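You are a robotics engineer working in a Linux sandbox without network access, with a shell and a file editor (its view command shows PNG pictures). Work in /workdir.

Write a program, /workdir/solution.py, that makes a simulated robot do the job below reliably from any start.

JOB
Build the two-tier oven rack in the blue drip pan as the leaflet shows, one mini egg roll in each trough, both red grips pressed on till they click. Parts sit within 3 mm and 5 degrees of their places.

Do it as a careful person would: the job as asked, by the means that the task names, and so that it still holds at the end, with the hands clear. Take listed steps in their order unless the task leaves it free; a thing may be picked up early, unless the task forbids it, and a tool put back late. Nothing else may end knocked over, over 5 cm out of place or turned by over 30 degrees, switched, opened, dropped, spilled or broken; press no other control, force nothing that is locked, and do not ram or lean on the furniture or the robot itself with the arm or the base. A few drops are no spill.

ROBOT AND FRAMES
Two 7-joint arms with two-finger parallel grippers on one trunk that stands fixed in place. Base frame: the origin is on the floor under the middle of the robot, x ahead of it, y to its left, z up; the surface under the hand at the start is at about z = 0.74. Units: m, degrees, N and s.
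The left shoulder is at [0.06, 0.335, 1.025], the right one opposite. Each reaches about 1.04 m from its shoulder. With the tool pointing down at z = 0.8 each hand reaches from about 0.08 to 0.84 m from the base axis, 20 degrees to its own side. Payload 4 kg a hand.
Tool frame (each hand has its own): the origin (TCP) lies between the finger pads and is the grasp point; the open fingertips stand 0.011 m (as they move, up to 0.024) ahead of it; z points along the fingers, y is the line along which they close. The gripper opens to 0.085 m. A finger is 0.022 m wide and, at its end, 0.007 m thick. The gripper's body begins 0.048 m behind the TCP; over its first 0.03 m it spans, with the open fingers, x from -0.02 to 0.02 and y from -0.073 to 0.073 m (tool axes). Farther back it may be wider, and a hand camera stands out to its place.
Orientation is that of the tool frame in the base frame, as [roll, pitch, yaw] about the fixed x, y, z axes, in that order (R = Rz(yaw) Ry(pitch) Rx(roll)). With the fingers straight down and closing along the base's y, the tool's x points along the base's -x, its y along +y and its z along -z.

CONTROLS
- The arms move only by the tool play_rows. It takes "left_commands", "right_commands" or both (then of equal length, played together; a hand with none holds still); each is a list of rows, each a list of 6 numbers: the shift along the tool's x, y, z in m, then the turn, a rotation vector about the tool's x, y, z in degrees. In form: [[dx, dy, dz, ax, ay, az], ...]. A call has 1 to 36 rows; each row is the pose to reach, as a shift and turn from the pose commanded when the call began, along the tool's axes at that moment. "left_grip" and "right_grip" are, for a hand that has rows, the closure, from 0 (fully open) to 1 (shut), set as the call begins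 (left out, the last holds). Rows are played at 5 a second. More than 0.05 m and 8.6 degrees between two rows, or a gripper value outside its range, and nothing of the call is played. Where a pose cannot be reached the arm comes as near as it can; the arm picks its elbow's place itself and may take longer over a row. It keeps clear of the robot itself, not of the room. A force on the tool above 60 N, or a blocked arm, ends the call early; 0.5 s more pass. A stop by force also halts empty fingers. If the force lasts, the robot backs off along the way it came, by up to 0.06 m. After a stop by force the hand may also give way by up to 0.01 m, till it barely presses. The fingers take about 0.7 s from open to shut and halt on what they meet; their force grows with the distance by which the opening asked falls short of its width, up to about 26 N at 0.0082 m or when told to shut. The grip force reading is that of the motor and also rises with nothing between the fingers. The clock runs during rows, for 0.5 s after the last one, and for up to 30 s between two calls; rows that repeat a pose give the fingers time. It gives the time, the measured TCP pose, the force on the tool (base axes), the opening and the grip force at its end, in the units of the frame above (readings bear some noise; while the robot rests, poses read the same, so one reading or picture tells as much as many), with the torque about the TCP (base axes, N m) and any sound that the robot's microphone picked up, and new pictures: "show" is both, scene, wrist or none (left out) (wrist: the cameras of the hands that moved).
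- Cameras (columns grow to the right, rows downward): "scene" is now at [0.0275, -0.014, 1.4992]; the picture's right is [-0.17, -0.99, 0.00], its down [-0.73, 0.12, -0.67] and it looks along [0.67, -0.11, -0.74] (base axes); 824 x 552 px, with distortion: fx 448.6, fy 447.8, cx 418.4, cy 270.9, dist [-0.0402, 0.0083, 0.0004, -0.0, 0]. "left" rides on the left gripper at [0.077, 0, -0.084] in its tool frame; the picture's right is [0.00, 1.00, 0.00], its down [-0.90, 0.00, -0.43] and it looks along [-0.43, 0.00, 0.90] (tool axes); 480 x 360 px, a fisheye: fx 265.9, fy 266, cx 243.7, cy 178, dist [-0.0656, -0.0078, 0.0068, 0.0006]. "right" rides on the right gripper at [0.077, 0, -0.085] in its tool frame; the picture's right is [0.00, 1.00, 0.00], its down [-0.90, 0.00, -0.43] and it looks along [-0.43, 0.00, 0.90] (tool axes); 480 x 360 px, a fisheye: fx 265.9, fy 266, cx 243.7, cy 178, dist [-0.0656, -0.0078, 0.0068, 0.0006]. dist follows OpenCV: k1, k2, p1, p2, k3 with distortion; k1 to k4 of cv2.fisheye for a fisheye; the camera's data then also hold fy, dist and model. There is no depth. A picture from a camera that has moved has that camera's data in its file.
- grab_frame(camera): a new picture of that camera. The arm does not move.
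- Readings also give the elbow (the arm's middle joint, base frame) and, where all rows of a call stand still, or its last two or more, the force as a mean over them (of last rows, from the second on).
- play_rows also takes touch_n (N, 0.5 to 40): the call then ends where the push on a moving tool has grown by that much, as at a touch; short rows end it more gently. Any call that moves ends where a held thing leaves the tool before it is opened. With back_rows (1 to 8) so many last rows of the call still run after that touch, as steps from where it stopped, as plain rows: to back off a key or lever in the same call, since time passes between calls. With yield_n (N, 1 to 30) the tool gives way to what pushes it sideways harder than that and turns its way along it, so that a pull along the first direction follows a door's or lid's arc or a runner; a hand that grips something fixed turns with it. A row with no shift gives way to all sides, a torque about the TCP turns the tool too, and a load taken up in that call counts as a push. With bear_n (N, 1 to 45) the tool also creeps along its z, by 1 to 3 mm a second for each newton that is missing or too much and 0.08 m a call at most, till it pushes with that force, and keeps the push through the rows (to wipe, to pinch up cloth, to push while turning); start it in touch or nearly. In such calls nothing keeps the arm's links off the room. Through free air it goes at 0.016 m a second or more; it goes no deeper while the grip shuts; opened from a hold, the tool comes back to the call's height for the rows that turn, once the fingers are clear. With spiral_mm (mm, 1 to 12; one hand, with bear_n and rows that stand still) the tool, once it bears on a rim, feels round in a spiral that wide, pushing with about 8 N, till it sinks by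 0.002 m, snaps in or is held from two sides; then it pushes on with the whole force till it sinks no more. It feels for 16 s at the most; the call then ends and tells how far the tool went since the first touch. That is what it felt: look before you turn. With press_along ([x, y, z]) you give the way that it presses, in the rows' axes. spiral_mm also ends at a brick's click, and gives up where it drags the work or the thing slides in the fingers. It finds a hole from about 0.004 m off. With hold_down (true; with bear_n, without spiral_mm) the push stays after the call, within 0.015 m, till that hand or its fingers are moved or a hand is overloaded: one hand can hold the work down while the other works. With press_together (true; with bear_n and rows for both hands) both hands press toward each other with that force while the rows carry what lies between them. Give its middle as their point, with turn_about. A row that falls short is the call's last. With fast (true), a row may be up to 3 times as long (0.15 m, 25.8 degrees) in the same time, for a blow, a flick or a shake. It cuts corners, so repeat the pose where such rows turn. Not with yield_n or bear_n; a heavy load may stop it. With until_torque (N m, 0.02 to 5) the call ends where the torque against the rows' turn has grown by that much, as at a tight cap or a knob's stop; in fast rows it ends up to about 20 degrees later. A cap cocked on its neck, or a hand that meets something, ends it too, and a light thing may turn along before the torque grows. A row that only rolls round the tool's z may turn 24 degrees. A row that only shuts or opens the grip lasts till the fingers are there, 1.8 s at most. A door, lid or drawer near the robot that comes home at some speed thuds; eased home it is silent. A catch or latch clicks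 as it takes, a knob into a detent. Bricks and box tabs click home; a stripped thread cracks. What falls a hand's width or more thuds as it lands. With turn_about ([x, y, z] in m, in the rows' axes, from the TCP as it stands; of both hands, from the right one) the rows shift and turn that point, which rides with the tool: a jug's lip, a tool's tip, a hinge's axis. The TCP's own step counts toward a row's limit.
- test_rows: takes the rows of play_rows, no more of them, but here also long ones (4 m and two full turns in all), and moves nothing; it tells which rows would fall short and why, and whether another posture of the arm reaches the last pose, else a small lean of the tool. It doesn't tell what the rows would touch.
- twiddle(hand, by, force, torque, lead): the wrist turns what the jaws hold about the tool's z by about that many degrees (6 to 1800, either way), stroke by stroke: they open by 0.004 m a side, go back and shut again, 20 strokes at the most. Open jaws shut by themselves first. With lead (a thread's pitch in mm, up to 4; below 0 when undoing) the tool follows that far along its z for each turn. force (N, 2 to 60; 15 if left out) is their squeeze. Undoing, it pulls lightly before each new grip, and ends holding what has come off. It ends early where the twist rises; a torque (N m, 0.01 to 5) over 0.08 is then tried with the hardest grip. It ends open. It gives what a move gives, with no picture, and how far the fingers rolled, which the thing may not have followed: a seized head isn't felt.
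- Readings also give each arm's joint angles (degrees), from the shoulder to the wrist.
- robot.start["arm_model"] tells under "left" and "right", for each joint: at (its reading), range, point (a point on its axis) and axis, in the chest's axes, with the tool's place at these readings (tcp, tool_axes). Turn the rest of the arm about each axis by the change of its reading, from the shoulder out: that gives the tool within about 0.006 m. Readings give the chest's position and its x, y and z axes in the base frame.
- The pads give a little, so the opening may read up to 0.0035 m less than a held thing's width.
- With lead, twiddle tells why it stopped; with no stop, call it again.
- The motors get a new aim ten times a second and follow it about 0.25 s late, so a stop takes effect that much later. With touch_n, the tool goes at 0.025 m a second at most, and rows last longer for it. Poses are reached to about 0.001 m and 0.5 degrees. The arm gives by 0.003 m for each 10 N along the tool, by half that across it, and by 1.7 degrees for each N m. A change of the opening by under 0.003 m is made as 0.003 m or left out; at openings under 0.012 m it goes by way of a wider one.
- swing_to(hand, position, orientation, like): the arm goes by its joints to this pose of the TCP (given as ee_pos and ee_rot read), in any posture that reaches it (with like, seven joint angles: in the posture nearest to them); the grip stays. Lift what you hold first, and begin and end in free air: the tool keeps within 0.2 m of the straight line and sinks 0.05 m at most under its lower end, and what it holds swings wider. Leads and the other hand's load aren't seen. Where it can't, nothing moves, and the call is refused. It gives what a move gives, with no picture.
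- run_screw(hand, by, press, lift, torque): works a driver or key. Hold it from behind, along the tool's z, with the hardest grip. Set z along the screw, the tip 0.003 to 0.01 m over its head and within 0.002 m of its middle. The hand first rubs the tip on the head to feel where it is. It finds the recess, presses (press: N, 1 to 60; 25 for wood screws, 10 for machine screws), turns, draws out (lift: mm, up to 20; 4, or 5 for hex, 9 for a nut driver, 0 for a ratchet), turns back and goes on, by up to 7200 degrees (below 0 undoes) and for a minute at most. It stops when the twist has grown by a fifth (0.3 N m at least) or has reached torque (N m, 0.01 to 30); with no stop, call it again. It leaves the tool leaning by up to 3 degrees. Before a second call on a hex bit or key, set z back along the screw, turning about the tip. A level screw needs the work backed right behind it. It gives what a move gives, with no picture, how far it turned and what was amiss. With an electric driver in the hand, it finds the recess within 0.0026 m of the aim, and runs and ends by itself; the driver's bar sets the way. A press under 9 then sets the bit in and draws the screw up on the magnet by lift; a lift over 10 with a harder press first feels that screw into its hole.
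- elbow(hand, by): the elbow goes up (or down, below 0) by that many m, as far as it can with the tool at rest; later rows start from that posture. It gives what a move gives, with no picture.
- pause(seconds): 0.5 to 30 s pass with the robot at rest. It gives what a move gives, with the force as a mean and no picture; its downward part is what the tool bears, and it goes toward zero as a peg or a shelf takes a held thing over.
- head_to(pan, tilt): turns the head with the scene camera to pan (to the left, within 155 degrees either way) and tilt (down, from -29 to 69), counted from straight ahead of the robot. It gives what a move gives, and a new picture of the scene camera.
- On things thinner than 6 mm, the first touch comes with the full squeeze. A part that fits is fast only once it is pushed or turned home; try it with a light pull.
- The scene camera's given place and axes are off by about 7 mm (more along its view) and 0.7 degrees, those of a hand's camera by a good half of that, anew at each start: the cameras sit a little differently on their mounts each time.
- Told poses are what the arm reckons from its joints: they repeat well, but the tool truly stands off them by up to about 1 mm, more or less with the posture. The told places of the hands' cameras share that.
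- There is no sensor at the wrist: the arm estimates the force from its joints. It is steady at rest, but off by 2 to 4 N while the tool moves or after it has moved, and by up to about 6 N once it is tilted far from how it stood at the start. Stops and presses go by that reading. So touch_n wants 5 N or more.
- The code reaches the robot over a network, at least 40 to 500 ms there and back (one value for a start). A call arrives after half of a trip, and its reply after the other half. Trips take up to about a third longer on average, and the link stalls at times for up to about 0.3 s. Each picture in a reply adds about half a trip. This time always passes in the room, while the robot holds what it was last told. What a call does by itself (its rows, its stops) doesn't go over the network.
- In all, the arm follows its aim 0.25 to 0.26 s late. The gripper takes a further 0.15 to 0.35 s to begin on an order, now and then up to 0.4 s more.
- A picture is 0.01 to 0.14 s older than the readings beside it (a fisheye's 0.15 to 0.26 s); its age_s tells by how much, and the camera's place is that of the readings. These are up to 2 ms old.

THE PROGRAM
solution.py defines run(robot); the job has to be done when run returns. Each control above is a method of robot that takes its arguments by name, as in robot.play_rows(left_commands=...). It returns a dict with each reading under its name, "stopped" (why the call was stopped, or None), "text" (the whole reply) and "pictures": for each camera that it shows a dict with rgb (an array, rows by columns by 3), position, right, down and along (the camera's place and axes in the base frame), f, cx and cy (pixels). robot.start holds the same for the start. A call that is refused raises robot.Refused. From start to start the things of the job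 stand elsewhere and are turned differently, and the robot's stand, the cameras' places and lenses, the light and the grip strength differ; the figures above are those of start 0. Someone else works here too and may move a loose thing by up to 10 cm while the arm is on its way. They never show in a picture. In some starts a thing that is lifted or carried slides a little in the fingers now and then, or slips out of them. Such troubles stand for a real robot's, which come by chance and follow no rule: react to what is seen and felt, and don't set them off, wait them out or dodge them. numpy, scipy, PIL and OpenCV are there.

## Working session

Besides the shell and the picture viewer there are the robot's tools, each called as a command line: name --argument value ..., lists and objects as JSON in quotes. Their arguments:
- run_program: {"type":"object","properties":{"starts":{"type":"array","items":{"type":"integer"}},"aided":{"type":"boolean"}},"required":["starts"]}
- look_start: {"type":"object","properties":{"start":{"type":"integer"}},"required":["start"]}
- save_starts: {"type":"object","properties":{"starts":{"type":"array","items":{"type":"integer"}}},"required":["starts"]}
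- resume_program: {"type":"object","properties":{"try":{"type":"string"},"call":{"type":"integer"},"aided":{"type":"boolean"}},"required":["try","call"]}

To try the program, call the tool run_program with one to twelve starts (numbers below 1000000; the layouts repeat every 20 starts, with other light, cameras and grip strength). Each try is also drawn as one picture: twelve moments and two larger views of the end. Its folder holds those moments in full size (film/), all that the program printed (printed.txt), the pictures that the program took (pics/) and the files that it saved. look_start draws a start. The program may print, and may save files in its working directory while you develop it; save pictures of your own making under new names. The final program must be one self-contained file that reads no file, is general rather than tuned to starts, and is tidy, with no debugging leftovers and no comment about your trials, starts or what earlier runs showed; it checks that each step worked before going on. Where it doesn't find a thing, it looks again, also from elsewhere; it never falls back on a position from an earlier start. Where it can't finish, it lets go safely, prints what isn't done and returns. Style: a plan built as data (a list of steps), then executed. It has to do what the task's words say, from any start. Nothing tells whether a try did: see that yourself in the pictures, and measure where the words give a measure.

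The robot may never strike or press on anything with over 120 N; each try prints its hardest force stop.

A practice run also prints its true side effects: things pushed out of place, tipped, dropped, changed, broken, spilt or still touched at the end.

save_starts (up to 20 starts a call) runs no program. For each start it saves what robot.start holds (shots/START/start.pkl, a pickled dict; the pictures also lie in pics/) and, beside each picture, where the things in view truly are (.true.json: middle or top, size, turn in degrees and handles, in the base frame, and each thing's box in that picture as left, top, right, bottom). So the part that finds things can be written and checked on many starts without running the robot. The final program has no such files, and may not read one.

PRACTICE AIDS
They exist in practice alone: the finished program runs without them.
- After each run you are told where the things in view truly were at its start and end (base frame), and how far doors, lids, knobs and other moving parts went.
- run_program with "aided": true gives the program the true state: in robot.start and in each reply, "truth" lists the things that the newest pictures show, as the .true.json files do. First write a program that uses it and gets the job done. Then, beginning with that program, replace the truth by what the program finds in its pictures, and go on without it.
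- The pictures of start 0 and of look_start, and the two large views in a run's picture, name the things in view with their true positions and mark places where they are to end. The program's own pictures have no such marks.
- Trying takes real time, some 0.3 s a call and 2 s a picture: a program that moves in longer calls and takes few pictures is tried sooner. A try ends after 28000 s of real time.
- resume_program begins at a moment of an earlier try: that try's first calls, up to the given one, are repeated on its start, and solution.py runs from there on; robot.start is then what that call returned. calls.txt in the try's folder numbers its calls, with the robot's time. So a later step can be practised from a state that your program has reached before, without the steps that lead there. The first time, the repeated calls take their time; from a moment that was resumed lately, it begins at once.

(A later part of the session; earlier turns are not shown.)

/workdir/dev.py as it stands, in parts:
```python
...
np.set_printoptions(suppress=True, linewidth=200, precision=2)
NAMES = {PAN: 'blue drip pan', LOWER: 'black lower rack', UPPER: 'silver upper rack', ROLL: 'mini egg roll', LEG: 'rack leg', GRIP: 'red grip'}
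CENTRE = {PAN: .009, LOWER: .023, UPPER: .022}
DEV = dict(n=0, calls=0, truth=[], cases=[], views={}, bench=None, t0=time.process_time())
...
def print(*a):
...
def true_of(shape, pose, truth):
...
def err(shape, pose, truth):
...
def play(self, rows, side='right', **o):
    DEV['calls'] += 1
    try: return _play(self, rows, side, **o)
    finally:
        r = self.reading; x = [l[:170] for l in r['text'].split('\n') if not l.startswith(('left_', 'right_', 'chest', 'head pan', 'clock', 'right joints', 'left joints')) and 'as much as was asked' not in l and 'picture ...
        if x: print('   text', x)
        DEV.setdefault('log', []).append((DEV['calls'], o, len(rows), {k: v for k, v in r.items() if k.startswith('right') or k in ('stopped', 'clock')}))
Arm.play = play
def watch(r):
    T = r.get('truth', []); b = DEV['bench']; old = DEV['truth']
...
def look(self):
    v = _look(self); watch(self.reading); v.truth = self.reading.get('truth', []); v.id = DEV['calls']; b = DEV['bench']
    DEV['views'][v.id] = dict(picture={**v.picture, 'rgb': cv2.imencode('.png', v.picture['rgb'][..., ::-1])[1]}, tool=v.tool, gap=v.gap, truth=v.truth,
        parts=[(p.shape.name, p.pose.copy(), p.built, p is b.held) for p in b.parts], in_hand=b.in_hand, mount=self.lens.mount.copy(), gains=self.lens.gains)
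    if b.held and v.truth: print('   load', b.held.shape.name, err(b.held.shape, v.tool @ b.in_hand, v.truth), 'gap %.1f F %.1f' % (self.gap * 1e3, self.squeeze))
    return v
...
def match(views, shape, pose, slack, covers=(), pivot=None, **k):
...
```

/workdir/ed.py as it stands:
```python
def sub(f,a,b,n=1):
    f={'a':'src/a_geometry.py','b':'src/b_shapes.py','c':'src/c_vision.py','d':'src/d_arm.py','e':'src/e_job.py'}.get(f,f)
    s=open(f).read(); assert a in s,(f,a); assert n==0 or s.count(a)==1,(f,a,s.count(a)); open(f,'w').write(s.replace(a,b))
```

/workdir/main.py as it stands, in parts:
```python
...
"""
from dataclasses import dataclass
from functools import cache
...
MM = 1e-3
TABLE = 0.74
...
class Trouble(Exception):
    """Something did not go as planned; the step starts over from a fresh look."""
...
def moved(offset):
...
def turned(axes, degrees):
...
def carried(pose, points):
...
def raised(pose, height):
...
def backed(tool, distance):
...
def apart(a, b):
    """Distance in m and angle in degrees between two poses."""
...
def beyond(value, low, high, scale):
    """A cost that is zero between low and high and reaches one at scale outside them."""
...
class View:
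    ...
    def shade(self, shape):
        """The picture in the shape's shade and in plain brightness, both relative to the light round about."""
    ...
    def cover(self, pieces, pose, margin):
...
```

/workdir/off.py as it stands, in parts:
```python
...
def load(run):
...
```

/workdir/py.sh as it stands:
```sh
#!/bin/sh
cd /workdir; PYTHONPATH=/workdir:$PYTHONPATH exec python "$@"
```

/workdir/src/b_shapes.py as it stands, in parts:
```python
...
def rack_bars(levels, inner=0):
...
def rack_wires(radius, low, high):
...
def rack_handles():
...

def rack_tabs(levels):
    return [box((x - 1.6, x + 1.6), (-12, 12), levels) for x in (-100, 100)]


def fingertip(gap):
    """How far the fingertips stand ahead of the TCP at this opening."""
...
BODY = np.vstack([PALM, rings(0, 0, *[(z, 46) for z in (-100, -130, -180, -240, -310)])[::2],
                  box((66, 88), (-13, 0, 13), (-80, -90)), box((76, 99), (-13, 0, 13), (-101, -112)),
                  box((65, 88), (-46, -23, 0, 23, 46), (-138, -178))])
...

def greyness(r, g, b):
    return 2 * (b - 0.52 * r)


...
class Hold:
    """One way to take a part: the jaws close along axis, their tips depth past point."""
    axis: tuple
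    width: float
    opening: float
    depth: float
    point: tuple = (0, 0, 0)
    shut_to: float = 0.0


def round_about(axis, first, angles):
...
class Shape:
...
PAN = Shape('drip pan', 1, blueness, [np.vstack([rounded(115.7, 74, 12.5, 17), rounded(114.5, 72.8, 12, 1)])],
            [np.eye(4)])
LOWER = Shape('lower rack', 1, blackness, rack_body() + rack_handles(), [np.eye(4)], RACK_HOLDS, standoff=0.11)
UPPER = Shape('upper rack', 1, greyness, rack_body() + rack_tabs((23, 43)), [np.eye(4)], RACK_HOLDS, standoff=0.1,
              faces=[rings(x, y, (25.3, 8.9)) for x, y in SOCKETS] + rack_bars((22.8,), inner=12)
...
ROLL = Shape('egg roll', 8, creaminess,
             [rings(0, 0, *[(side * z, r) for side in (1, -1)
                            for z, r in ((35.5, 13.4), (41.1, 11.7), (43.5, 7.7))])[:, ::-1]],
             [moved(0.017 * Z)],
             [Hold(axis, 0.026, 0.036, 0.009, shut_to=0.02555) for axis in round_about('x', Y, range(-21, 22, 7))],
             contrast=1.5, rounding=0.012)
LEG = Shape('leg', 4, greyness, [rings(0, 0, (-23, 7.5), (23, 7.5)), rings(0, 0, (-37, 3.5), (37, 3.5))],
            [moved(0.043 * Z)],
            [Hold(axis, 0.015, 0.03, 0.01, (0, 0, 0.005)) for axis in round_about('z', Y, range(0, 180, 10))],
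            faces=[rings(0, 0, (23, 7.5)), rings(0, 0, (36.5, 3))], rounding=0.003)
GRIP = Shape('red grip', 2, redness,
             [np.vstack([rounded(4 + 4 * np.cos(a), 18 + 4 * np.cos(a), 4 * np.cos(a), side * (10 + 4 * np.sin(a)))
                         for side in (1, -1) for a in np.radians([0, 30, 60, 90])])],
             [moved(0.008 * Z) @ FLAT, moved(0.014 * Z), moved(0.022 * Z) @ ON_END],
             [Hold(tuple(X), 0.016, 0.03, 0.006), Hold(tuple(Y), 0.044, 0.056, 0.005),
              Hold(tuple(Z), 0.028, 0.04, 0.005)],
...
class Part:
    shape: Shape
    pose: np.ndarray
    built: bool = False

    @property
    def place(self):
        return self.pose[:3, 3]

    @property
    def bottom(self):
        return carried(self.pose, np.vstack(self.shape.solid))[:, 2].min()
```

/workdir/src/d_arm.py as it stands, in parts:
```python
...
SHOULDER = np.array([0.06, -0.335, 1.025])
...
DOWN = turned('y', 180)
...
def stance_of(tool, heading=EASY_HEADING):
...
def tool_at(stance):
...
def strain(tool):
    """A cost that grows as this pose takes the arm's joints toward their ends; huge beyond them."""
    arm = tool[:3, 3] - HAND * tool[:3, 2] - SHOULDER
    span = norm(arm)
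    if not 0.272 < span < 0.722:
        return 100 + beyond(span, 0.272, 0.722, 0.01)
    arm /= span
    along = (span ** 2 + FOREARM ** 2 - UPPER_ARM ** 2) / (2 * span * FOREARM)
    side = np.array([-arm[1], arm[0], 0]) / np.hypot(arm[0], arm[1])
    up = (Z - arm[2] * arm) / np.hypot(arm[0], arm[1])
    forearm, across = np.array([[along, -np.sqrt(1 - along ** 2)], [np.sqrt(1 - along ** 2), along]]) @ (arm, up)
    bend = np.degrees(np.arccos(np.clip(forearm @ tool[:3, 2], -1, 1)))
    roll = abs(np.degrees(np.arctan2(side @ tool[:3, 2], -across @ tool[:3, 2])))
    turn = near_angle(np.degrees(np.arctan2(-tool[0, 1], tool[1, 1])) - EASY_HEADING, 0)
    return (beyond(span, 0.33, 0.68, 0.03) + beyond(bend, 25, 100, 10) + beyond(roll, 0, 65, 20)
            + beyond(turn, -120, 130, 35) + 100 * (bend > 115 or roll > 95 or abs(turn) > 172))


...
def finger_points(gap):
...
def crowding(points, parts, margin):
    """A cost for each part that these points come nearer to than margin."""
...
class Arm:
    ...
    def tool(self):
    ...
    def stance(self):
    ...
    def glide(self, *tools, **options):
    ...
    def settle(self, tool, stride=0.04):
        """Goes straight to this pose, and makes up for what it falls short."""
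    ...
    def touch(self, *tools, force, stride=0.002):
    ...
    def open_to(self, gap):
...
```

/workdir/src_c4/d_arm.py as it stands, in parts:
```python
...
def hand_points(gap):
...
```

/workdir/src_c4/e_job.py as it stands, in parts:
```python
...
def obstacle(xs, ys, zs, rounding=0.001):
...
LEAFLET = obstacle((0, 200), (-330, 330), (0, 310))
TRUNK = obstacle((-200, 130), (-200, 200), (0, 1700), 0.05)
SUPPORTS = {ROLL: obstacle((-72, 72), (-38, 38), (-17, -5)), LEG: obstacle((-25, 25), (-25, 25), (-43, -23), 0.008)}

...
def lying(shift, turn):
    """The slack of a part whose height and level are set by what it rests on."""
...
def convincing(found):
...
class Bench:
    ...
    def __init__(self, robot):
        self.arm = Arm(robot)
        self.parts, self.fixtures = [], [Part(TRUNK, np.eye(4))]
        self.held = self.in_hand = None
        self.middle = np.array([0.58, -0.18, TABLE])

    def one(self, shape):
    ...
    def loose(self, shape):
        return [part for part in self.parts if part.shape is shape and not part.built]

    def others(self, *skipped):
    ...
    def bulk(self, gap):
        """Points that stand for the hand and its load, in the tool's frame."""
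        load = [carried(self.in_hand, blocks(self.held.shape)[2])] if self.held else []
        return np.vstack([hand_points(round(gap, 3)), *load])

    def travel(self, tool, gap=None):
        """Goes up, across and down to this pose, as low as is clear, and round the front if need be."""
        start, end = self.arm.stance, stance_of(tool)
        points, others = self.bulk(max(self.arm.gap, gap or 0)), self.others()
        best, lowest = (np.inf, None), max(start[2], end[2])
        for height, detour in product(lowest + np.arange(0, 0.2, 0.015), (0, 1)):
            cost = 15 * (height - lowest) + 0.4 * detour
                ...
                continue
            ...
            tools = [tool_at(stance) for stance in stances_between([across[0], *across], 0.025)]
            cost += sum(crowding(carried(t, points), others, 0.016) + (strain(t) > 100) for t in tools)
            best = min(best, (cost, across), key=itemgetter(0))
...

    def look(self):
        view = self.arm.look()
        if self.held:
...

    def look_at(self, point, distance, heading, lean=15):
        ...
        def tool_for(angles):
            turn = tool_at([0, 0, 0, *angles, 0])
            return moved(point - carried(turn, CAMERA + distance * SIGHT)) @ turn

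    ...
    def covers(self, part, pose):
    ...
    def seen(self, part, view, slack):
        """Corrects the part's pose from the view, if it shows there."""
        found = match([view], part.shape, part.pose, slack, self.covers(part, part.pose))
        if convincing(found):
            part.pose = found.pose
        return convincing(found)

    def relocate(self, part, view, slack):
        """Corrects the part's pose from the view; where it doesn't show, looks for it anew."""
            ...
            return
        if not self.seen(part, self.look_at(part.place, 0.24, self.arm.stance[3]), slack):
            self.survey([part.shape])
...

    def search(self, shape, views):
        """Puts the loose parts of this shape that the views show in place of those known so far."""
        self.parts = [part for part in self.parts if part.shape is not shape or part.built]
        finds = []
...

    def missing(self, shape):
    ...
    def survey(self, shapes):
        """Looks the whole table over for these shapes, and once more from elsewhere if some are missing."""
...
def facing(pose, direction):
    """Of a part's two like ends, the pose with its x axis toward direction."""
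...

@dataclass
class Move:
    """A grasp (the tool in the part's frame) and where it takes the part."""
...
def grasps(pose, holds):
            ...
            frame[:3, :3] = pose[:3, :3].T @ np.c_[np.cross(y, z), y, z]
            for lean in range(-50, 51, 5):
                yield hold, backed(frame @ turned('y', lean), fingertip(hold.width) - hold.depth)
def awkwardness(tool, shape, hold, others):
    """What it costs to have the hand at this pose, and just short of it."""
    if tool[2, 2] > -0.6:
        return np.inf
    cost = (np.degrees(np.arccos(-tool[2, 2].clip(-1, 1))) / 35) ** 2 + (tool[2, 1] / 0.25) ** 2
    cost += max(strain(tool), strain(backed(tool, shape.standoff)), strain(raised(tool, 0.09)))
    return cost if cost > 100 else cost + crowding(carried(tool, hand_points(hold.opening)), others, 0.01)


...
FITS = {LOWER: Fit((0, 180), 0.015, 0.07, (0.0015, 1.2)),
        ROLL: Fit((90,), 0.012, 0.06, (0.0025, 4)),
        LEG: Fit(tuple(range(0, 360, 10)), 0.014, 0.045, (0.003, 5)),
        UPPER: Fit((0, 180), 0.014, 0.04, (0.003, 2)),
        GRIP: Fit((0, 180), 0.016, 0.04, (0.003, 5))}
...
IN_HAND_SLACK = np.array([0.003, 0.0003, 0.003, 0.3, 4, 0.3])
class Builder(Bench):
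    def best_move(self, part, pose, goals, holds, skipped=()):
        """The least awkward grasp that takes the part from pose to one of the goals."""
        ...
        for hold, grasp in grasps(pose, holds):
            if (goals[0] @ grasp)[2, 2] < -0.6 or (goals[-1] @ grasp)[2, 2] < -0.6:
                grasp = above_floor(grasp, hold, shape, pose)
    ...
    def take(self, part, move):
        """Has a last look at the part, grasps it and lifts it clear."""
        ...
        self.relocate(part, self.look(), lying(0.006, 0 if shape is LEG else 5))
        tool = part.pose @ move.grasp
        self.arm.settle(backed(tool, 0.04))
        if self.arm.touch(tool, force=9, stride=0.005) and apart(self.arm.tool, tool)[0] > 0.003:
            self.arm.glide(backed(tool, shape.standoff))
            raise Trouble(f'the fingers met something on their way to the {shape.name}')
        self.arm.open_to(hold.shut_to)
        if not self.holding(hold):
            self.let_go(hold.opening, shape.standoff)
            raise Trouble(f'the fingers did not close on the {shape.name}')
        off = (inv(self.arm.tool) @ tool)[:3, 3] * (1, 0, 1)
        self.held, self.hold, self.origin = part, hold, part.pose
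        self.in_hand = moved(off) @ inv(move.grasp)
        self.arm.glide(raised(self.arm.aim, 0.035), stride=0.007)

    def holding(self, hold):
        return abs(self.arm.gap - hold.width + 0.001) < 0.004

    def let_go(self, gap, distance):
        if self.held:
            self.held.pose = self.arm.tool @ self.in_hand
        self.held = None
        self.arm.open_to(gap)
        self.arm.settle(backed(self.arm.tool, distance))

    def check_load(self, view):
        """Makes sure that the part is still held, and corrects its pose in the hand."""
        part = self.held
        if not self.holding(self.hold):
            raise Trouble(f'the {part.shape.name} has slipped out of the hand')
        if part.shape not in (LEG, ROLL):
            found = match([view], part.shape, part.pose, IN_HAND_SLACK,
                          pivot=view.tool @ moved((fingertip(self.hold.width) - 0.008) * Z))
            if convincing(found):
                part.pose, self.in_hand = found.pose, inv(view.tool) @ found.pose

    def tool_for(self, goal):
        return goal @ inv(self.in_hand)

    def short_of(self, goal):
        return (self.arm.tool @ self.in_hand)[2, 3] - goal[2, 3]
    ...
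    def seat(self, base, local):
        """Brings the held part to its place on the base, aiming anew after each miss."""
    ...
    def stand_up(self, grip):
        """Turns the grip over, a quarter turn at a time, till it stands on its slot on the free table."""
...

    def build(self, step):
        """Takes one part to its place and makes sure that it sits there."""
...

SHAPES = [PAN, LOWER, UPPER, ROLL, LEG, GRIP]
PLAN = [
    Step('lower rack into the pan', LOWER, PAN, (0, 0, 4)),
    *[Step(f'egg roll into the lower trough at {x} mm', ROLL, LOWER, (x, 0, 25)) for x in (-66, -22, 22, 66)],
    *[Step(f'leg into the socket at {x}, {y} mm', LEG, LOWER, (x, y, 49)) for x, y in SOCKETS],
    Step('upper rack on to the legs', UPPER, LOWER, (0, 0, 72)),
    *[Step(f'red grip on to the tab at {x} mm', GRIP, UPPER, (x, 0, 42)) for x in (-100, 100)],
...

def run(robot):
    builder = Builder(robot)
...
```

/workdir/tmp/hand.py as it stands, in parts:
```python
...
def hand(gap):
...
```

```bash
cd /workdir; cat > tmp/ed2.py <<'E'
from ed import sub
sub('a','from dataclasses import dataclass','from dataclasses import dataclass, replace')
sub('d','beyond(roll, 0, 65, 20)','beyond(roll, 0, 55, 20)')
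sub('d','''    def look(self):
''','''    def narrow_to(self, gap):
        """Sets the empty jaws just under this gap: there they stay put when a soft part is wedged in."""
        for _ in range(12):
            self.open_to(gap)
            if self.gap < gap - 0.00005:
                return
            self.open_to(gap + 0.005)
        raise Trouble('the jaws do not come to the opening asked')

    def look(self):
''')
sub('b','''def rack_tabs(levels):''','''def socket_rims():
    return [np.array([(x + r * np.cos(a), y + r * np.sin(a), 25.3) for r in (4.4, 8.7)
                      for a in np.radians(start + np.array([0, 20, 40]))]) * MM
            for x, y in SOCKETS for start in range(0, 360, 40)]


def rack_tabs(levels):''')
sub('b','''def greyness(r, g, b):''','''def paleness(r, g, b):
    return -abs(r - b)


def greyness(r, g, b):''')
sub('b','''    point: tuple = (0, 0, 0)
    shut_to: float = 0.0
''','''    point: tuple = (0, 0, 0)
''')
sub('b','''UPPER = Shape(''','''LOWER_ON_BLUE = replace(LOWER, shade=paleness, contrast=1.5,
                        faces=socket_rims() + rack_bars((23,)) + rack_handles() + rack_wires(1.4, 6.8, 22.3))
UPPER = Shape(''')
sub('b','((35.5, 13.4), (41.1, 11.7), (43.5, 7.7))','((36, 12.9), (41.4, 11.2), (43.8, 7.4))')
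sub('b',"[Hold(axis, 0.026, 0.036, 0.009, shut_to=0.02555) for axis in round_about('x', Y, range(-21, 22, 7))]","[Hold(axis, 0.025, 0.032, 0.007) for axis in round_about('x', Y, (-15, -11, -7, 7, 11, 15))]")
sub('b','''    built: bool = False
''','''    base: 'Part' = None      # what it has been built on to
''')
sub('b','''    @property
    def bottom(self):''','''    @property
    def looks(self):
        return LOWER_ON_BLUE if self.shape is LOWER and self.place[2] > TABLE + 0.002 else self.shape

    @property
    def bottom(self):''')
sub('e','''TRUNK = obstacle((-200, 130), (-200, 200), (0, 1700), 0.05)
''','''TRUNK = Part(obstacle((-200, 130), (-200, 200), (0, 1700), 0.05), np.eye(4))
TABLE_TOP = Part(obstacle((0, 1200), (-1000, 1000), (-100, 0)), moved(TABLE * Z))
''')
sub('e','[], [Part(TRUNK, np.eye(4))]','[], [TRUNK]')
sub('e','and not part.built]','and not part.base]')
sub('e','or part.built]','or part.base]')
sub('e','np.vstack([hand_points(round(gap, 3)), *load])','np.vstack([finger_points(round(gap, 3)), BODY, *load])')
sub('e','gap or 0)), self.others()','gap or 0)), [*self.others(), TABLE_TOP]')
sub('e','others, 0.016) + (strain(t) > 100) for t','others, 0.016) + 3 * (strain(t) > 100) for t')
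sub('e',"turn = tool_at([0, 0, 0, *angles, 0])","turn = turned('ZY', angles) @ DOWN")
sub('e','self.arm.stance[3]','self.arm.stance[5]')
sub('e','''        found = match([view], part.shape, part.pose, slack, self.covers(part, part.pose))
        if convincing(found):
            part.pose = found.pose
        return convincing(found)
''','''        found = match([view], part.looks, part.pose, slack, self.covers(part, part.pose))
        if convincing(found):
            self.shift(part, found.pose)
        return convincing(found)

    def shift(self, part, pose):
        """Gives the part a new pose; what is built on it goes along."""
        for other in self.parts:
            if other.base is part:
                self.shift(other, pose @ inv(part.pose) @ other.pose)
        part.pose = pose
''')
sub('e','range(-50, 51, 5)','range(-50, 61, 5)')
sub('e','''    if tool[2, 2] > -0.6:
        return np.inf''','''    if tool[2, 2] > STEEPEST:
        return np.inf''')
sub('e','''if (goals[0] @ grasp)[2, 2] < -0.6 or (goals[-1] @ grasp)[2, 2] < -0.6:''','''if min((goal @ grasp)[2, 2] for goal in (goals[0], goals[-1])) < STEEPEST:''')
sub('e','''@dataclass
class Move:''','''STEEPEST = -0.49             # the tool's z points down by at least this much


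@dataclass
class Move:''')
sub('e','''    return cost if cost > 100 else cost + crowding(carried(tool, hand_points(hold.opening)), others, 0.01)
''','''    if cost < 100:
        cost += crowding(carried(tool, finger_points(hold.opening)), others, 0.01)
        cost += crowding(carried(tool, BODY), [*others, TABLE_TOP], 0.025)
    return cost
''')
s=open('src/e_job.py').read()
a=s.index("        tool = part.pose @ move.grasp\n        self.arm.settle(backed(tool, 0.04))"); b=s.index("    def let_go")
s=s[:a]+'''        tool = part.pose @ move.grasp
        (self.wedge if shape is ROLL else self.pinch)(tool, hold)
        off = (inv(self.arm.tool) @ tool)[:3, 3] * (1, 0, 1)
        self.held, self.hold, self.in_hand = part, hold, moved(off) @ inv(move.grasp)
        self.arm.glide(raised(self.arm.aim, 0.035), stride=0.007)

    def come_in(self, start, tool, stride):
        self.arm.settle(start)
        if self.arm.touch(tool, force=8, stride=stride) and apart(self.arm.tool, tool)[0] > 0.003:
            self.arm.glide(start)
            raise Trouble('the fingers met something on their way')

    def wedge(self, tool, hold):
        """Slides jaws that are a little too narrow over a soft part: shutting them would dent it."""
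        self.arm.narrow_to(hold.width)
        self.come_in(raised(tool, 0.022), tool, 0.002)

    def pinch(self, tool, hold):
        self.come_in(backed(tool, 0.04), tool, 0.005)
        self.arm.open_to(0)
        if not self.gripping(hold):
            self.let_go(hold.opening, 0.05)
            raise Trouble('the fingers did not close on the part')

    def gripping(self, hold):
        return abs(self.arm.gap - hold.width + 0.001) < 0.004

'''+s[b:]
a=s.index("    def check_load"); b=s.index("    def tool_for(self")
s=s[:a]+'''    def check_load(self, view):
        """Makes sure that the part is still held, and corrects its pose in the hand."""
        part = self.held
        inside = view.cover(part.shape.solid, part.pose, 1) & ~view.blind
        if not self.gripping(self.hold) or part.shape is ROLL and np.percentile(view.shade(ROLL)[inside, 0], 25) < 0:
            self.parts.remove(part)
            self.held = None
            raise Trouble(f'the {part.shape.name} has slipped out of the hand')
        if part.shape is not LEG:
            found = match([view], part.looks, part.pose, IN_HAND_SLACK,
                          pivot=view.tool @ moved((fingertip(self.hold.width) - 0.008) * Z))
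            if convincing(found) and part.shape is not ROLL:
                part.pose, self.in_hand = found.pose, inv(view.tool) @ found.pose

'''+s[b:]
a=s.index("    def build(self"); b=s.index("SHAPES = [")
s=s[:a]+'''    def fetch(self, step):
        """Takes up a part for this step; returns where it is to go in its base's frame."""
        shape, base = step.shape, self.one(step.base)
        if self.missing(shape):
            self.survey([shape])
        part = max(self.loose(shape), key=lambda part: norm(part.place - SHOULDER) + (norm(part.place - base.place) < 0.11))
        if shape is GRIP:
            self.stand_up(part)
        places = [moved(np.array(step.offset) * MM) @ turned('z', yaw) for yaw in FITS[shape].yaws]
        move = self.best_move(part, part.pose, [base.pose @ place for place in places],
                              shape.holds[:1] if shape is GRIP else shape.holds, [self.one(PAN)])
        self.local = inv(base.pose) @ move.goal
        self.take(part, move)

    def build(self, step):
        """Takes one part to its place and makes sure that it sits there."""
        shape, fit, base = step.shape, FITS[step.shape], self.one(step.base)
        if not self.held:
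            self.fetch(step)
        part, local = self.held, self.local
        self.seat(base, local)
        self.let_go(self.hold.width + 0.007, shape.standoff)
        part.pose = base.pose @ local
        view = self.look()
        self.relocate(base, view, lying(0.002, 1))
        shown = self.seen(part, view, lying(0.003, 0 if shape is LEG else 3))
        if not shown and shape is ROLL:
            self.parts.remove(part)
            raise Trouble(f'the {shape.name} is not in its place')
        distance, angle = apart(part.pose, base.pose @ local)
        if distance > fit.within[0] or angle > fit.within[1]:
            raise Trouble(f'the {shape.name} sits {distance / MM:.1f} mm and {angle:.1f} degrees off its place')
        if shape in (LOWER, UPPER):
            part.pose = facing(part.pose, base.pose[:3, 0])
        part.base = base


'''+s[b:]
a=s.index("def run(robot)")
s=s[:a]+'''def persist(words, action, *arguments):
    """Tries an action till it works, and tells whether it did."""
    for _ in range(4):
        try:
            action(*arguments)
            print('done:', words)
            return True
        except Trouble as trouble:
            print(f'{words}: {trouble}')
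    return False


def run(robot):
    builder = Builder(robot)
    if persist('finding the parts', builder.prepare):
        all(persist(step.words, builder.build, step) for step in PLAN)
    if not builder.held:
        persist('hands clear', builder.travel, tool_at((0.42, -0.4, 1.0, 0, 0, -150)))
'''
open('src/e_job.py','w').write(s)
sub('dev.py','p.built,','bool(p.base),')
sub('dev.py',"ROLL: 'mini egg roll',","LOWER_ON_BLUE: 'black lower rack', ROLL: 'mini egg roll',")
sub('dev.py',"LOWER: .023,","LOWER: .023, LOWER_ON_BLUE: .023,")
sub('off.py',"ROLL: 'mini egg roll',","LOWER_ON_BLUE: 'black lower rack', ROLL: 'mini egg roll',")
sub('off.py',"LOWER: .023,","LOWER: .023, LOWER_ON_BLUE: .023,")
sub('dev.py',"        if x: print('   text', x)\n","""        if x: print('   text', x)
        j = r['right_joint angles']; DEV['j6'], was = j[5], DEV.get('j6', 90)
        if j[5] < 5 <= was: print('FLIP', stance_of(self.tool), j)
""")
sub('dev.py',"""    if b.held and v.truth: print('   load',""","""    e = b.held and true_of(b.held.shape, v.tool @ b.in_hand, v.truth)
    if e and (norm(e[0]) > 3 or abs(e[1]) > 3 or (e[2]['tilt'] > 3 and b.held.shape in (LOWER, UPPER, LEG))): print('SLID', b.held.shape.name, err(b.held.shape, v.tool @ b.in_hand, v.truth), 'in tool', v.tool[:3, :3].T @ e[0])
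    if b.held and v.truth: print('   load',""")
E
./py.sh tmp/ed2.py; ./mk.sh dev
```

```text
(no output)
```

run_program --starts '[0,2,4,5]' --aided true

```text
start 0: the program ran to its end; ended at 223 s after 92 calls; force stops 0; side effects: none; picture: runs/026_start0/film.png
truly, at the start (base frame, m): blue drip pan middle [0.626, -0.146, 0.749], turned -76.0 degrees; black lower rack middle [0.457, -0.426, 0.763], turned -94.0 degrees; silver upper rack middle [0.653, -0.443, 0.762], turned -95.0 degrees; rack leg middle [0.479, -0.093, 0.783], turned -99.0 degrees; rack leg middle [0.473, -0.132, 0.783], turned -99.0 degrees; rack leg middle [0.466, -0.172, 0.783], turned -99.0 degrees; rack leg middle [0.459, -0.211, 0.783], turned -99.0 degrees; mini egg roll middle [0.518, 0.224, 0.757], turned 7.0 degrees; mini egg roll middle [0.524, 0.172, 0.757], turned 7.0 degrees; mini egg roll middle [0.53, 0.121, 0.757], turned 7.0 degrees; mini egg roll middle [0.536, 0.069, 0.757], turned 7.0 degrees; mini egg roll middle [0.637, 0.238, 0.757], turned 7.0 degrees; mini egg roll middle [0.643, 0.186, 0.757], turned 7.0 degrees; mini egg roll middle [0.649, 0.134, 0.757], turned 7.0 degrees; mini egg roll middle [0.655, 0.083, 0.757], turned 7.0 degrees; red grip middle [0.39, -0.178, 0.748], turned 45.0 degrees
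truly, at the end (base frame, m): blue drip pan middle [0.626, -0.146, 0.749], turned -76.0 degrees; black lower rack middle [0.627, -0.148, 0.767], turned -76.0 degrees; silver upper rack middle [0.653, -0.443, 0.762], turned -95.0 degrees; rack leg middle [0.479, -0.093, 0.783], turned -99.0 degrees; rack leg middle [0.473, -0.132, 0.783], turned -99.0 degrees; rack leg middle [0.466, -0.172, 0.783], turned -99.0 degrees; rack leg middle [0.459, -0.211, 0.783], turned -99.0 degrees; mini egg roll middle [0.518, 0.224, 0.757], turned 7.0 degrees; mini egg roll middle [0.524, 0.172, 0.757], turned 7.0 degrees; mini egg roll middle [0.53, 0.121, 0.757], turned 7.0 degrees; mini egg roll middle [0.536, 0.069, 0.757], turned 7.0 degrees; mini egg roll middle [0.637, 0.238, 0.757], turned 7.0 degrees; mini egg roll middle [0.643, 0.186, 0.757], turned 7.0 degrees; mini egg roll middle [0.649, 0.134, 0.757], turned 7.0 degrees; mini egg roll middle [0.655, 0.083, 0.757], turned 7.0 degrees; red grip middle [0.39, -0.178, 0.748], turned 45.0 degrees
[52] lower rack into the pan: the lower rack sits 2.2 mm and 0.0 degrees off its place
[65] lower rack into the pan: the lower rack sits 2.0 mm and 0.1 degrees off its place
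[78] lower rack into the pan: the lower rack sits 1.7 mm and 0.1 degrees off its place
[91] lower rack into the pan: the lower rack sits 2.2 mm and 0.2 degrees off its place
[92] cpu 16 views 31

start 2: the program ran to its end; ended at 291 s after 157 calls; force stops 0; side effects: none; picture: runs/026_start2/film.png
truly, at the start (base frame, m): blue drip pan middle [0.465, -0.221, 0.749], turned -90.0 degrees; black lower rack middle [0.295, -0.505, 0.763], turned -88.0 degrees; silver upper rack middle [0.483, -0.518, 0.762], turned 74.0 degrees; rack leg middle [0.335, -0.176, 0.783], turned -128.0 degrees; rack leg middle [0.311, -0.208, 0.783], turned -128.0 degrees; rack leg middle [0.286, -0.24, 0.783], turned -128.0 degrees; rack leg middle [0.262, -0.271, 0.783], turned -128.0 degrees; mini egg roll middle [0.344, 0.155, 0.757], turned 17.0 degrees; mini egg roll middle [0.359, 0.106, 0.757], turned 17.0 degrees; mini egg roll middle [0.374, 0.056, 0.757], turned 17.0 degrees; mini egg roll middle [0.389, 0.006, 0.757], turned 17.0 degrees; mini egg roll middle [0.459, 0.19, 0.757], turned 17.0 degrees; mini egg roll middle [0.474, 0.14, 0.757], turned 17.0 degrees; mini egg roll middle [0.489, 0.09, 0.757], turned 17.0 degrees; mini egg roll middle [0.504, 0.041, 0.757], turned 17.0 degrees; red grip middle [0.22, 0.092, 0.748], turned -91.0 degrees
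truly, at the end (base frame, m): blue drip pan middle [0.465, -0.221, 0.749], turned -90.0 degrees; black lower rack middle [0.466, -0.222, 0.767], turned -90.0 degrees; silver upper rack middle [0.483, -0.518, 0.762], turned 74.0 degrees; rack leg middle [0.335, -0.176, 0.783], turned -128.0 degrees; rack leg middle [0.311, -0.208, 0.783], turned -128.0 degrees; rack leg middle [0.286, -0.24, 0.783], turned -128.0 degrees; rack leg middle [0.262, -0.271, 0.783], turned -128.0 degrees; mini egg roll middle [0.344, 0.155, 0.757], turned 17.0 degrees; mini egg roll middle [0.359, 0.106, 0.757], turned 17.0 degrees; mini egg roll middle [0.374, 0.056, 0.757], turned 17.0 degrees; mini egg roll middle [0.389, 0.006, 0.757], turned 17.0 degrees; mini egg roll middle [0.459, 0.19, 0.757], turned 17.0 degrees; mini egg roll middle [0.474, 0.14, 0.757], turned 17.0 degrees; mini egg roll middle [0.489, 0.09, 0.757], turned 17.0 degrees; mini egg roll middle [0.504, 0.041, 0.757], turned 17.0 degrees; red grip middle [0.22, 0.092, 0.748], turned -91.0 degrees
[78] egg roll into the lower trough at -66 mm: the jaws do not come to the opening asked
[104] egg roll into the lower trough at -66 mm: the jaws do not come to the opening asked
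[130] egg roll into the lower trough at -66 mm: the jaws do not come to the opening asked
[156] egg roll into the lower trough at -66 mm: the jaws do not come to the opening asked
[157] cpu 16 views 26

start 4: the program ran to its end; ended at 265 s after 157 calls; force stops 0; side effects: none; picture: runs/026_start4/film.png
truly, at the start (base frame, m): blue drip pan middle [0.676, -0.161, 0.749], turned -91.0 degrees; black lower rack middle [0.438, -0.49, 0.763], turned 65.0 degrees; silver upper rack middle [0.693, -0.463, 0.762], turned 78.0 degrees; rack leg middle [0.545, -0.019, 0.783], turned -108.0 degrees; rack leg middle [0.533, -0.057, 0.783], turned -108.0 degrees; rack leg middle [0.52, -0.095, 0.783], turned -108.0 degrees; rack leg middle [0.508, -0.133, 0.783], turned -108.0 degrees; mini egg roll middle [0.512, 0.221, 0.757], turned 5.0 degrees; mini egg roll middle [0.517, 0.169, 0.757], turned 5.0 degrees; mini egg roll middle [0.522, 0.118, 0.757], turned 5.0 degrees; mini egg roll middle [0.526, 0.066, 0.757], turned 5.0 degrees; mini egg roll middle [0.632, 0.232, 0.757], turned 5.0 degrees; mini egg roll middle [0.636, 0.18, 0.757], turned 5.0 degrees; mini egg roll middle [0.641, 0.129, 0.757], turned 5.0 degrees; mini egg roll middle [0.646, 0.077, 0.757], turned 5.0 degrees; red grip middle [0.549, -0.217, 0.748], turned -57.0 degrees
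truly, at the end (base frame, m): blue drip pan middle [0.676, -0.161, 0.749], turned -91.0 degrees; black lower rack middle [0.677, -0.161, 0.767], turned 89.0 degrees; silver upper rack middle [0.693, -0.463, 0.762], turned 78.0 degrees; rack leg middle [0.545, -0.019, 0.783], turned -108.0 degrees; rack leg middle [0.533, -0.057, 0.783], turned -108.0 degrees; rack leg middle [0.52, -0.095, 0.783], turned -108.0 degrees; rack leg middle [0.508, -0.133, 0.783], turned -108.0 degrees; mini egg roll middle [0.512, 0.221, 0.757], turned 5.0 degrees; mini egg roll middle [0.517, 0.169, 0.757], turned 5.0 degrees; mini egg roll middle [0.522, 0.118, 0.757], turned 5.0 degrees; mini egg roll middle [0.526, 0.066, 0.757], turned 5.0 degrees; mini egg roll middle [0.632, 0.232, 0.757], turned 5.0 degrees; mini egg roll middle [0.636, 0.18, 0.757], turned 5.0 degrees; mini egg roll middle [0.641, 0.129, 0.757], turned 5.0 degrees; mini egg roll middle [0.646, 0.077, 0.757], turned 5.0 degrees; red grip middle [0.549, -0.217, 0.748], turned -57.0 degrees
[78] egg roll into the lower trough at -66 mm: the jaws do not come to the opening asked
[104] egg roll into the lower trough at -66 mm: the jaws do not come to the opening asked
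[130] egg roll into the lower trough at -66 mm: the jaws do not come to the opening asked
[156] egg roll into the lower trough at -66 mm: the jaws do not come to the opening asked
[157] cpu 16 views 26

start 5: the program ran to its end; ended at 256 s after 157 calls; force stops 0; side effects: none; picture: runs/026_start5/film.png
truly, at the start (base frame, m): blue drip pan middle [0.653, -0.139, 0.749], turned -86.0 degrees; black lower rack middle [0.446, -0.402, 0.763], turned -95.0 degrees; silver upper rack middle [0.626, -0.39, 0.762], turned -93.0 degrees; rack leg middle [0.522, -0.019, 0.783], turned -119.0 degrees; rack leg middle [0.502, -0.054, 0.783], turned -119.0 degrees; rack leg middle [0.483, -0.089, 0.783], turned -119.0 degrees; rack leg middle [0.463, -0.124, 0.783], turned -119.0 degrees; mini egg roll middle [0.504, 0.233, 0.757], turned 8.0 degrees; mini egg roll middle [0.511, 0.182, 0.757], turned 8.0 degrees; mini egg roll middle [0.518, 0.13, 0.757], turned 8.0 degrees; mini egg roll middle [0.525, 0.079, 0.757], turned 8.0 degrees; mini egg roll middle [0.623, 0.249, 0.757], turned 8.0 degrees; mini egg roll middle [0.63, 0.198, 0.757], turned 8.0 degrees; mini egg roll middle [0.637, 0.146, 0.757], turned 8.0 degrees; mini egg roll middle [0.644, 0.095, 0.757], turned 8.0 degrees; red grip middle [0.365, -0.006, 0.748], turned -172.0 degrees
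truly, at the end (base frame, m): blue drip pan middle [0.653, -0.139, 0.749], turned -86.0 degrees; black lower rack middle [0.653, -0.14, 0.767], turned -86.0 degrees; silver upper rack middle [0.626, -0.39, 0.762], turned -93.0 degrees; rack leg middle [0.522, -0.019, 0.783], turned -119.0 degrees; rack leg middle [0.502, -0.054, 0.783], turned -119.0 degrees; rack leg middle [0.483, -0.089, 0.783], turned -119.0 degrees; rack leg middle [0.463, -0.124, 0.783], turned -119.0 degrees; mini egg roll middle [0.504, 0.233, 0.757], turned 8.0 degrees; mini egg roll middle [0.511, 0.182, 0.757], turned 8.0 degrees; mini egg roll middle [0.518, 0.13, 0.757], turned 8.0 degrees; mini egg roll middle [0.525, 0.079, 0.757], turned 8.0 degrees; mini egg roll middle [0.623, 0.249, 0.757], turned 8.0 degrees; mini egg roll middle [0.63, 0.198, 0.757], turned 8.0 degrees; mini egg roll middle [0.637, 0.146, 0.757], turned 8.0 degrees; mini egg roll middle [0.644, 0.095, 0.757], turned 8.0 degrees; red grip middle [0.365, -0.006, 0.748], turned -172.0 degrees
[78] egg roll into the lower trough at -66 mm: the jaws do not come to the opening asked
[104] egg roll into the lower trough at -66 mm: the jaws do not come to the opening asked
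[130] egg roll into the lower trough at -66 mm: the jaws do not come to the opening asked
[156] egg roll into the lower trough at -66 mm: the jaws do not come to the opening asked
[157] cpu 16 views 26
```

```bash
cd /workdir; sed -n 8,60p runs/026_start0/log.txt | cut -c1-170; cat > tmp/w7.py <<'E'
from off import *
for s in (2,4,5):
    d=load(f'026_start{s}'); print([round(r['right_finger_gap']*1e3,1) for n,o,k,r in d['log'] if 52<=n<=66])
for s in (0,1,4,5):
    R=pickle.load(open(f'runs/025_start{s}/rec.pkl','rb')); print([(c['asked'],round(c['g0'],1)) for c in R[:8]])
E
./py.sh tmp/w7.py
```

```text
[39] search leg 4 missing 0
[39] done: finding the parts
[39] take lower rack cost 0.0 [  0.46  -0.43   0.77  -0.     0.   -93.4 ] -> [  0.63  -0.15   0.77  -0.    -0.   -76.06]
[41]    fit lower rack  0.98/1 moved 0.3 0.1 (0.0 -1.5 0.0|0.5 t0)
[45]    took gap 54.0 F 25.3 [-55.7, 60.3, -72.8, 110.9, 65.8, 65.4, 41.3]
[47]    load lower rack (0.3 -1.5 -0.3|-0.1 t0) gap 54.0 F 24.7
[47]    fit lower rack held 0.80/1 moved 0.8 0.3 (0.3 -0.6 -0.2|-0.1 t0)
[47]    fit drip pan  0.97/1 moved 1.1 0.1 (0.3 -2.0 0.0|-0.2 t0)
[49]    lowered short -0.2 [-0.3, -2.2, 1.7] [-9.1, 72.9, -67.4, 70.7, 65.5, 75.5, 49.0]
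[52]    fit drip pan  1.00/1 moved 1.2 0.0 (0.1 -0.8 0.0|-0.1 t0)
[52]    fit lower rack  0.94/1 moved 1.0 0.1 (0.2 -1.0 0.0|-0.1 t0)
[52] lower rack into the pan: the lower rack sits 2.2 mm and 0.0 degrees off its place
[52] take lower rack cost 0.0 [  0.63  -0.15   0.77  -0.    -0.   -76.1 ] -> [  0.63  -0.15   0.77  -0.    -0.   -76.14]
[54]    fit lower rack  0.93/1 moved 0.4 0.0 (0.6 -1.2 0.0|-0.1 t0)
[58]    took gap 54.0 F 25.3 [-9.1, 70.0, -68.6, 69.7, 63.4, 78.3, 49.9]
[60]    load lower rack (0.2 -1.2 -0.1|-0.1 t0) gap 54.0 F 25.4
[60]    fit lower rack held 0.81/1 moved 0.9 0.3 (0.2 -0.2 0.0|0.0 t0)
[60]    fit drip pan  0.98/1 moved 1.1 0.0 (0.7 -1.7 0.0|-0.2 t0)
[62]    lowered short 0.2 [-0.7, -0.5, 3.3] [-8.8, 72.5, -66.6, 70.5, 64.9, 75.0, 49.2]
[65]    fit drip pan  1.00/1 moved 1.1 0.1 (0.3 -0.7 0.0|-0.1 t0)
[65]    fit lower rack  0.91/1 moved 1.0 0.2 (0.6 -1.3 0.0|0.0 t0)
[65] lower rack into the pan: the lower rack sits 2.0 mm and 0.1 degrees off its place
[65] take lower rack cost 0.0 [  0.63  -0.15   0.77  -0.    -0.   -75.97] -> [  0.63  -0.15   0.77  -0.    -0.   -76.08]
[67]    fit lower rack  0.91/1 moved 0.2 0.0 (0.5 -1.3 0.0|-0.0 t0)
[71]    took gap 54.0 F 25.5 [-8.9, 69.8, -68.2, 69.4, 63.0, 78.0, 50.2]
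[73]    load lower rack (0.5 -1.9 -0.4|-0.1 t0) gap 54.0 F 25.6
[73]    fit lower rack held 0.80/1 moved 1.1 0.4 (0.5 -0.7 -0.5|0.1 t0)
[73]    fit drip pan  0.98/1 moved 1.1 0.1 (0.6 -1.8 0.0|-0.1 t0)
[75]    lowered short -0.1 [0.0, -0.4, 2.1] [-8.7, 72.2, -66.2, 70.7, 64.6, 74.6, 49.1]
[78]    fit drip pan  1.00/1 moved 1.1 0.0 (0.4 -0.7 0.0|-0.1 t0)
[78]    fit lower rack  0.92/1 moved 0.7 0.2 (0.3 -1.1 0.0|0.0 t0)
[78] lower rack into the pan: the lower rack sits 1.7 mm and 0.1 degrees off its place
[78] take lower rack cost 0.0 [  0.63  -0.15   0.77  -0.    -0.   -75.98] -> [  0.63  -0.15   0.77  -0.    -0.   -76.1 ]
[80]    fit lower rack  0.92/1 moved 0.2 0.0 (0.1 -1.1 0.0|0.0 t0)
[84]    took gap 54.0 F 25.4 [-8.7, 69.5, -67.5, 69.3, 62.4, 77.7, 50.5]
[86]    load lower rack (0.7 -0.6 -0.1|-0.1 t0) gap 54.0 F 25.3
[86]    fit lower rack held 0.81/1 moved 0.5 0.3 (0.8 -0.1 0.0|0.1 t0)
[86]    fit drip pan  0.98/1 moved 1.3 0.1 (0.7 -2.0 0.0|-0.2 t0)
[88]    lowered short 0.0 [0.5, -0.9, 1.3] [-8.6, 71.9, -65.4, 70.7, 63.9, 74.2, 49.5]
[91]    fit drip pan  1.00/1 moved 1.2 0.1 (0.1 -0.9 0.0|-0.1 t0)
[91]    fit lower rack  0.93/1 moved 1.0 0.3 (-0.1 -1.0 0.0|0.1 t0)
[91] lower rack into the pan: the lower rack sits 2.2 mm and 0.2 degrees off its place
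[92] done: hands clear
[92] cpu 16 views 31
[61.2, 31.9, 31.9, 25.3, 30.0, 25.3, 30.0, 25.3, 30.0, 25.3, 30.0, 25.3, 30.0, 25.3, 30.0]
[61.1, 32.0, 32.0, 25.2, 29.9, 25.2, 29.9, 25.2, 29.9, 25.2, 29.9, 25.2, 29.9, 25.2, 29.9]
[61.2, 32.0, 32.0, 25.2, 29.9, 25.2, 29.9, 25.2, 29.9, 25.2, 29.9, 25.2, 29.9, 25.2, 29.9]Traceback (most recent call last):
  File "/workdir/tmp/w7.py", line 5, in <module>
    R=pickle.load(open(f'runs/025_start{s}/rec.pkl','rb')); print([(c['asked'],round(c['g0'],1)) for c in R[:8]])
                  ~~~~^^^^^^^^^^^^^^^^^^^^^^^^^^^^^^^^^^^
FileNotFoundError: [Errno 2] No such file or directory: 'runs/025_start0/rec.pkl'
```

```bash
cd /workdir; for s in 2 4 5; do grep -E "fit|load" runs/026_start$s/log.txt | cut -c1-150; echo; done; grep -E "fit" runs/026_start0/log.txt | head -3| cut -c1-150;  cat > tmp/w7.py <<'E'
from off import *
A=[]
for f in sorted(glob.glob('runs/02[2-6]_start*/dev.pkl')):
    L=pickle.load(open(f,'rb'))['log']
    for (n0,o0,k0,r0),(n,o,k,r) in zip(L,L[1:]):
        if 'right_grip' in o:
            a=(1-o['right_grip'])*85.2
            if 23<a<25.4: A.append((round(r0['right_finger_gap']*1e3,1),round(a,2),k>1,round(r['right_finger_gap']*1e3-a,1)))
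import collections
C=collections.defaultdict(list)
for f,a,k,e in A: C[(round(f),a,k)].append(e)
for k in sorted(C):
    if len(C[k])>2: print(k,dict(collections.Counter(C[k])))
E
./py.sh tmp/w7.py | cut -c1-200 | head -50
```

```text
[25]    fit lower rack  0.98/6 moved 1.0 0.0 (-0.4 0.6 0.0|-0.3 t0) [ 1.35  2.29 -7.62  0.07  0.12  0.02] table 0.7400
[27]    fit drip pan  1.00/1 moved 0.4 0.1 (-0.7 -0.5 0.0|-0.2 t0)
[41]    fit lower rack  0.98/1 moved 0.3 0.0 (-0.7 0.7 0.0|-0.3 t0)
[47]    load lower rack (-0.6 -1.0 0.4|-0.2 t3) gap 54.0 F 33.5
[47]    fit lower rack held 0.91/1 moved 2.5 3.4 (-0.7 -0.0 -0.6|-0.2 t3)
[47]    fit drip pan  1.00/1 moved 0.5 0.0 (-0.1 -0.5 0.0|-0.2 t0)
[52]    fit drip pan  1.00/1 moved 0.2 0.2 (-0.3 -0.6 0.0|-0.1 t0)
[52]    fit lower rack  0.95/1 moved 0.8 0.0 (-0.4 0.6 0.0|-0.2 t0)
[54]    fit egg roll  0.95/1 moved 0.3 0.3 (-0.1 -0.6 -0.0|-0.1 t0)
[80]    fit egg roll  0.94/1 moved 0.1 0.1 (-0.2 -0.7 -0.0|-0.0 t0)
[106]    fit egg roll  0.97/1 moved 0.2 0.1 (-0.2 -0.8 -0.0|-0.1 t0)
[132]    fit egg roll  0.94/1 moved 0.2 0.1 (-0.2 -0.6 -0.0|-0.0 t0)

[25]    fit lower rack  0.92/6 moved 0.2 0.2 (0.6 0.0 0.0|0.4 t0) [-1.5  -1.16  6.83 -0.27  0.25 -0.33] table 0.7400
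[27]    fit drip pan  1.00/1 moved 0.8 0.3 (0.2 -0.4 0.0|0.6 t0)
[41]    fit lower rack  0.87/1 moved 0.4 0.0 (1.0 0.1 0.0|0.5 t0)
[47]    load lower rack (-0.0 -0.4 -0.3|0.6 t0) gap 54.1 F 30.5
[47]    fit lower rack held 0.85/1 moved 0.3 0.2 (-0.2 -0.1 -0.1|0.6 t0)
[47]    fit drip pan  0.99/1 moved 0.2 0.0 (0.4 -0.3 0.0|0.6 t0)
[52]    fit drip pan  1.00/1 moved 0.4 0.1 (0.3 0.0 0.0|0.5 t0)
[52]    fit lower rack  0.95/1 moved 1.2 0.1 (0.6 -0.6 0.0|0.5 t0)
[54]    fit egg roll  0.96/1 moved 0.6 0.1 (-0.1 0.4 -0.0|0.4 t0)
[80]    fit egg roll  0.99/1 moved 0.1 0.0 (0.0 0.5 -0.0|0.4 t0)
[106]    fit egg roll  0.98/1 moved 0.0 0.1 (0.1 0.5 -0.0|0.5 t0)
[132]    fit egg roll  0.97/1 moved 0.0 0.0 (0.1 0.5 -0.0|0.5 t0)

[25]    fit lower rack  0.98/6 moved 0.2 0.1 (-0.6 -0.3 0.0|-0.2 t0) [-2.79  5.91  2.03 -0.13  0.1  -0.07] table 0.7400
[27]    fit drip pan  1.00/1 moved 0.6 0.1 (-0.1 0.3 0.0|0.4 t0)
[41]    fit lower rack  0.98/1 moved 0.2 0.1 (-0.6 -0.1 0.0|-0.1 t0)
[47]    load lower rack (-0.5 0.6 -0.7|0.2 t0) gap 54.0 F 32.4
[47]    fit lower rack held 0.76/1 moved 0.8 0.3 (-0.4 0.3 -0.0|0.3 t0)
[47]    fit drip pan  0.99/1 moved 0.1 0.1 (-0.0 0.2 0.0|0.3 t0)
[52]    fit drip pan  1.00/1 moved 0.2 0.0 (-0.2 0.2 0.0|0.3 t0)
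[52]    fit lower rack  0.94/1 moved 0.6 0.0 (-0.4 0.6 0.0|0.3 t0)
[54]    fit egg roll  0.97/1 moved 0.6 0.6 (-0.2 0.2 -0.0|-0.0 t0)
[80]    fit egg roll  0.94/1 moved 0.3 0.5 (-0.4 -0.1 -0.0|-0.5 t0)
[106]    fit egg roll  0.95/1 moved 0.2 0.6 (-0.5 -0.2 -0.0|0.0 t0)
[132]    fit egg roll  0.98/1 moved 0.3 0.2 (-0.4 0.0 -0.0|-0.1 t0)

[25]    fit lower rack  0.97/6 moved 0.5 0.5 (-0.2 -1.6 0.0|0.6 t0) [-1.58 -3.56  0.43  0.08 -0.18  0.  ] table 0.7400
[27]    fit drip pan  1.00/1 moved 1.0 0.4 (0.2 -0.9 0.0|-0.1 t0)
[41]    fit lower rack  0.98/1 moved 0.3 0.1 (0.0 -1.5 0.0|0.5 t0)
(19, 24.9, True) {-0.1: 3}
(20, 24.3, True) {0.1: 10, -0.4: 17, 0.4: 3, -0.6: 1, 0.2: 3, -0.2: 5, -0.5: 1}
(20, 24.9, True) {0.3: 21, -0.5: 8, -0.2: 7, -0.4: 5}
(30, 25.0, False) {0.3: 44, 0.2: 88}
(32, 25.0, False) {0.3: 1, 0.2: 2}
(33, 25.0, False) {0.3: 3, 0.2: 6}
(34, 24.9, True) {-0.5: 21, 0.3: 32, -0.1: 6, -0.2: 6}
(34, 25.3, True) {-0.5: 12, -0.1: 34, 0.3: 5, 0.2: 8, -0.6: 4}
(85, 25.3, True) {-0.5: 2, -0.1: 1}
```

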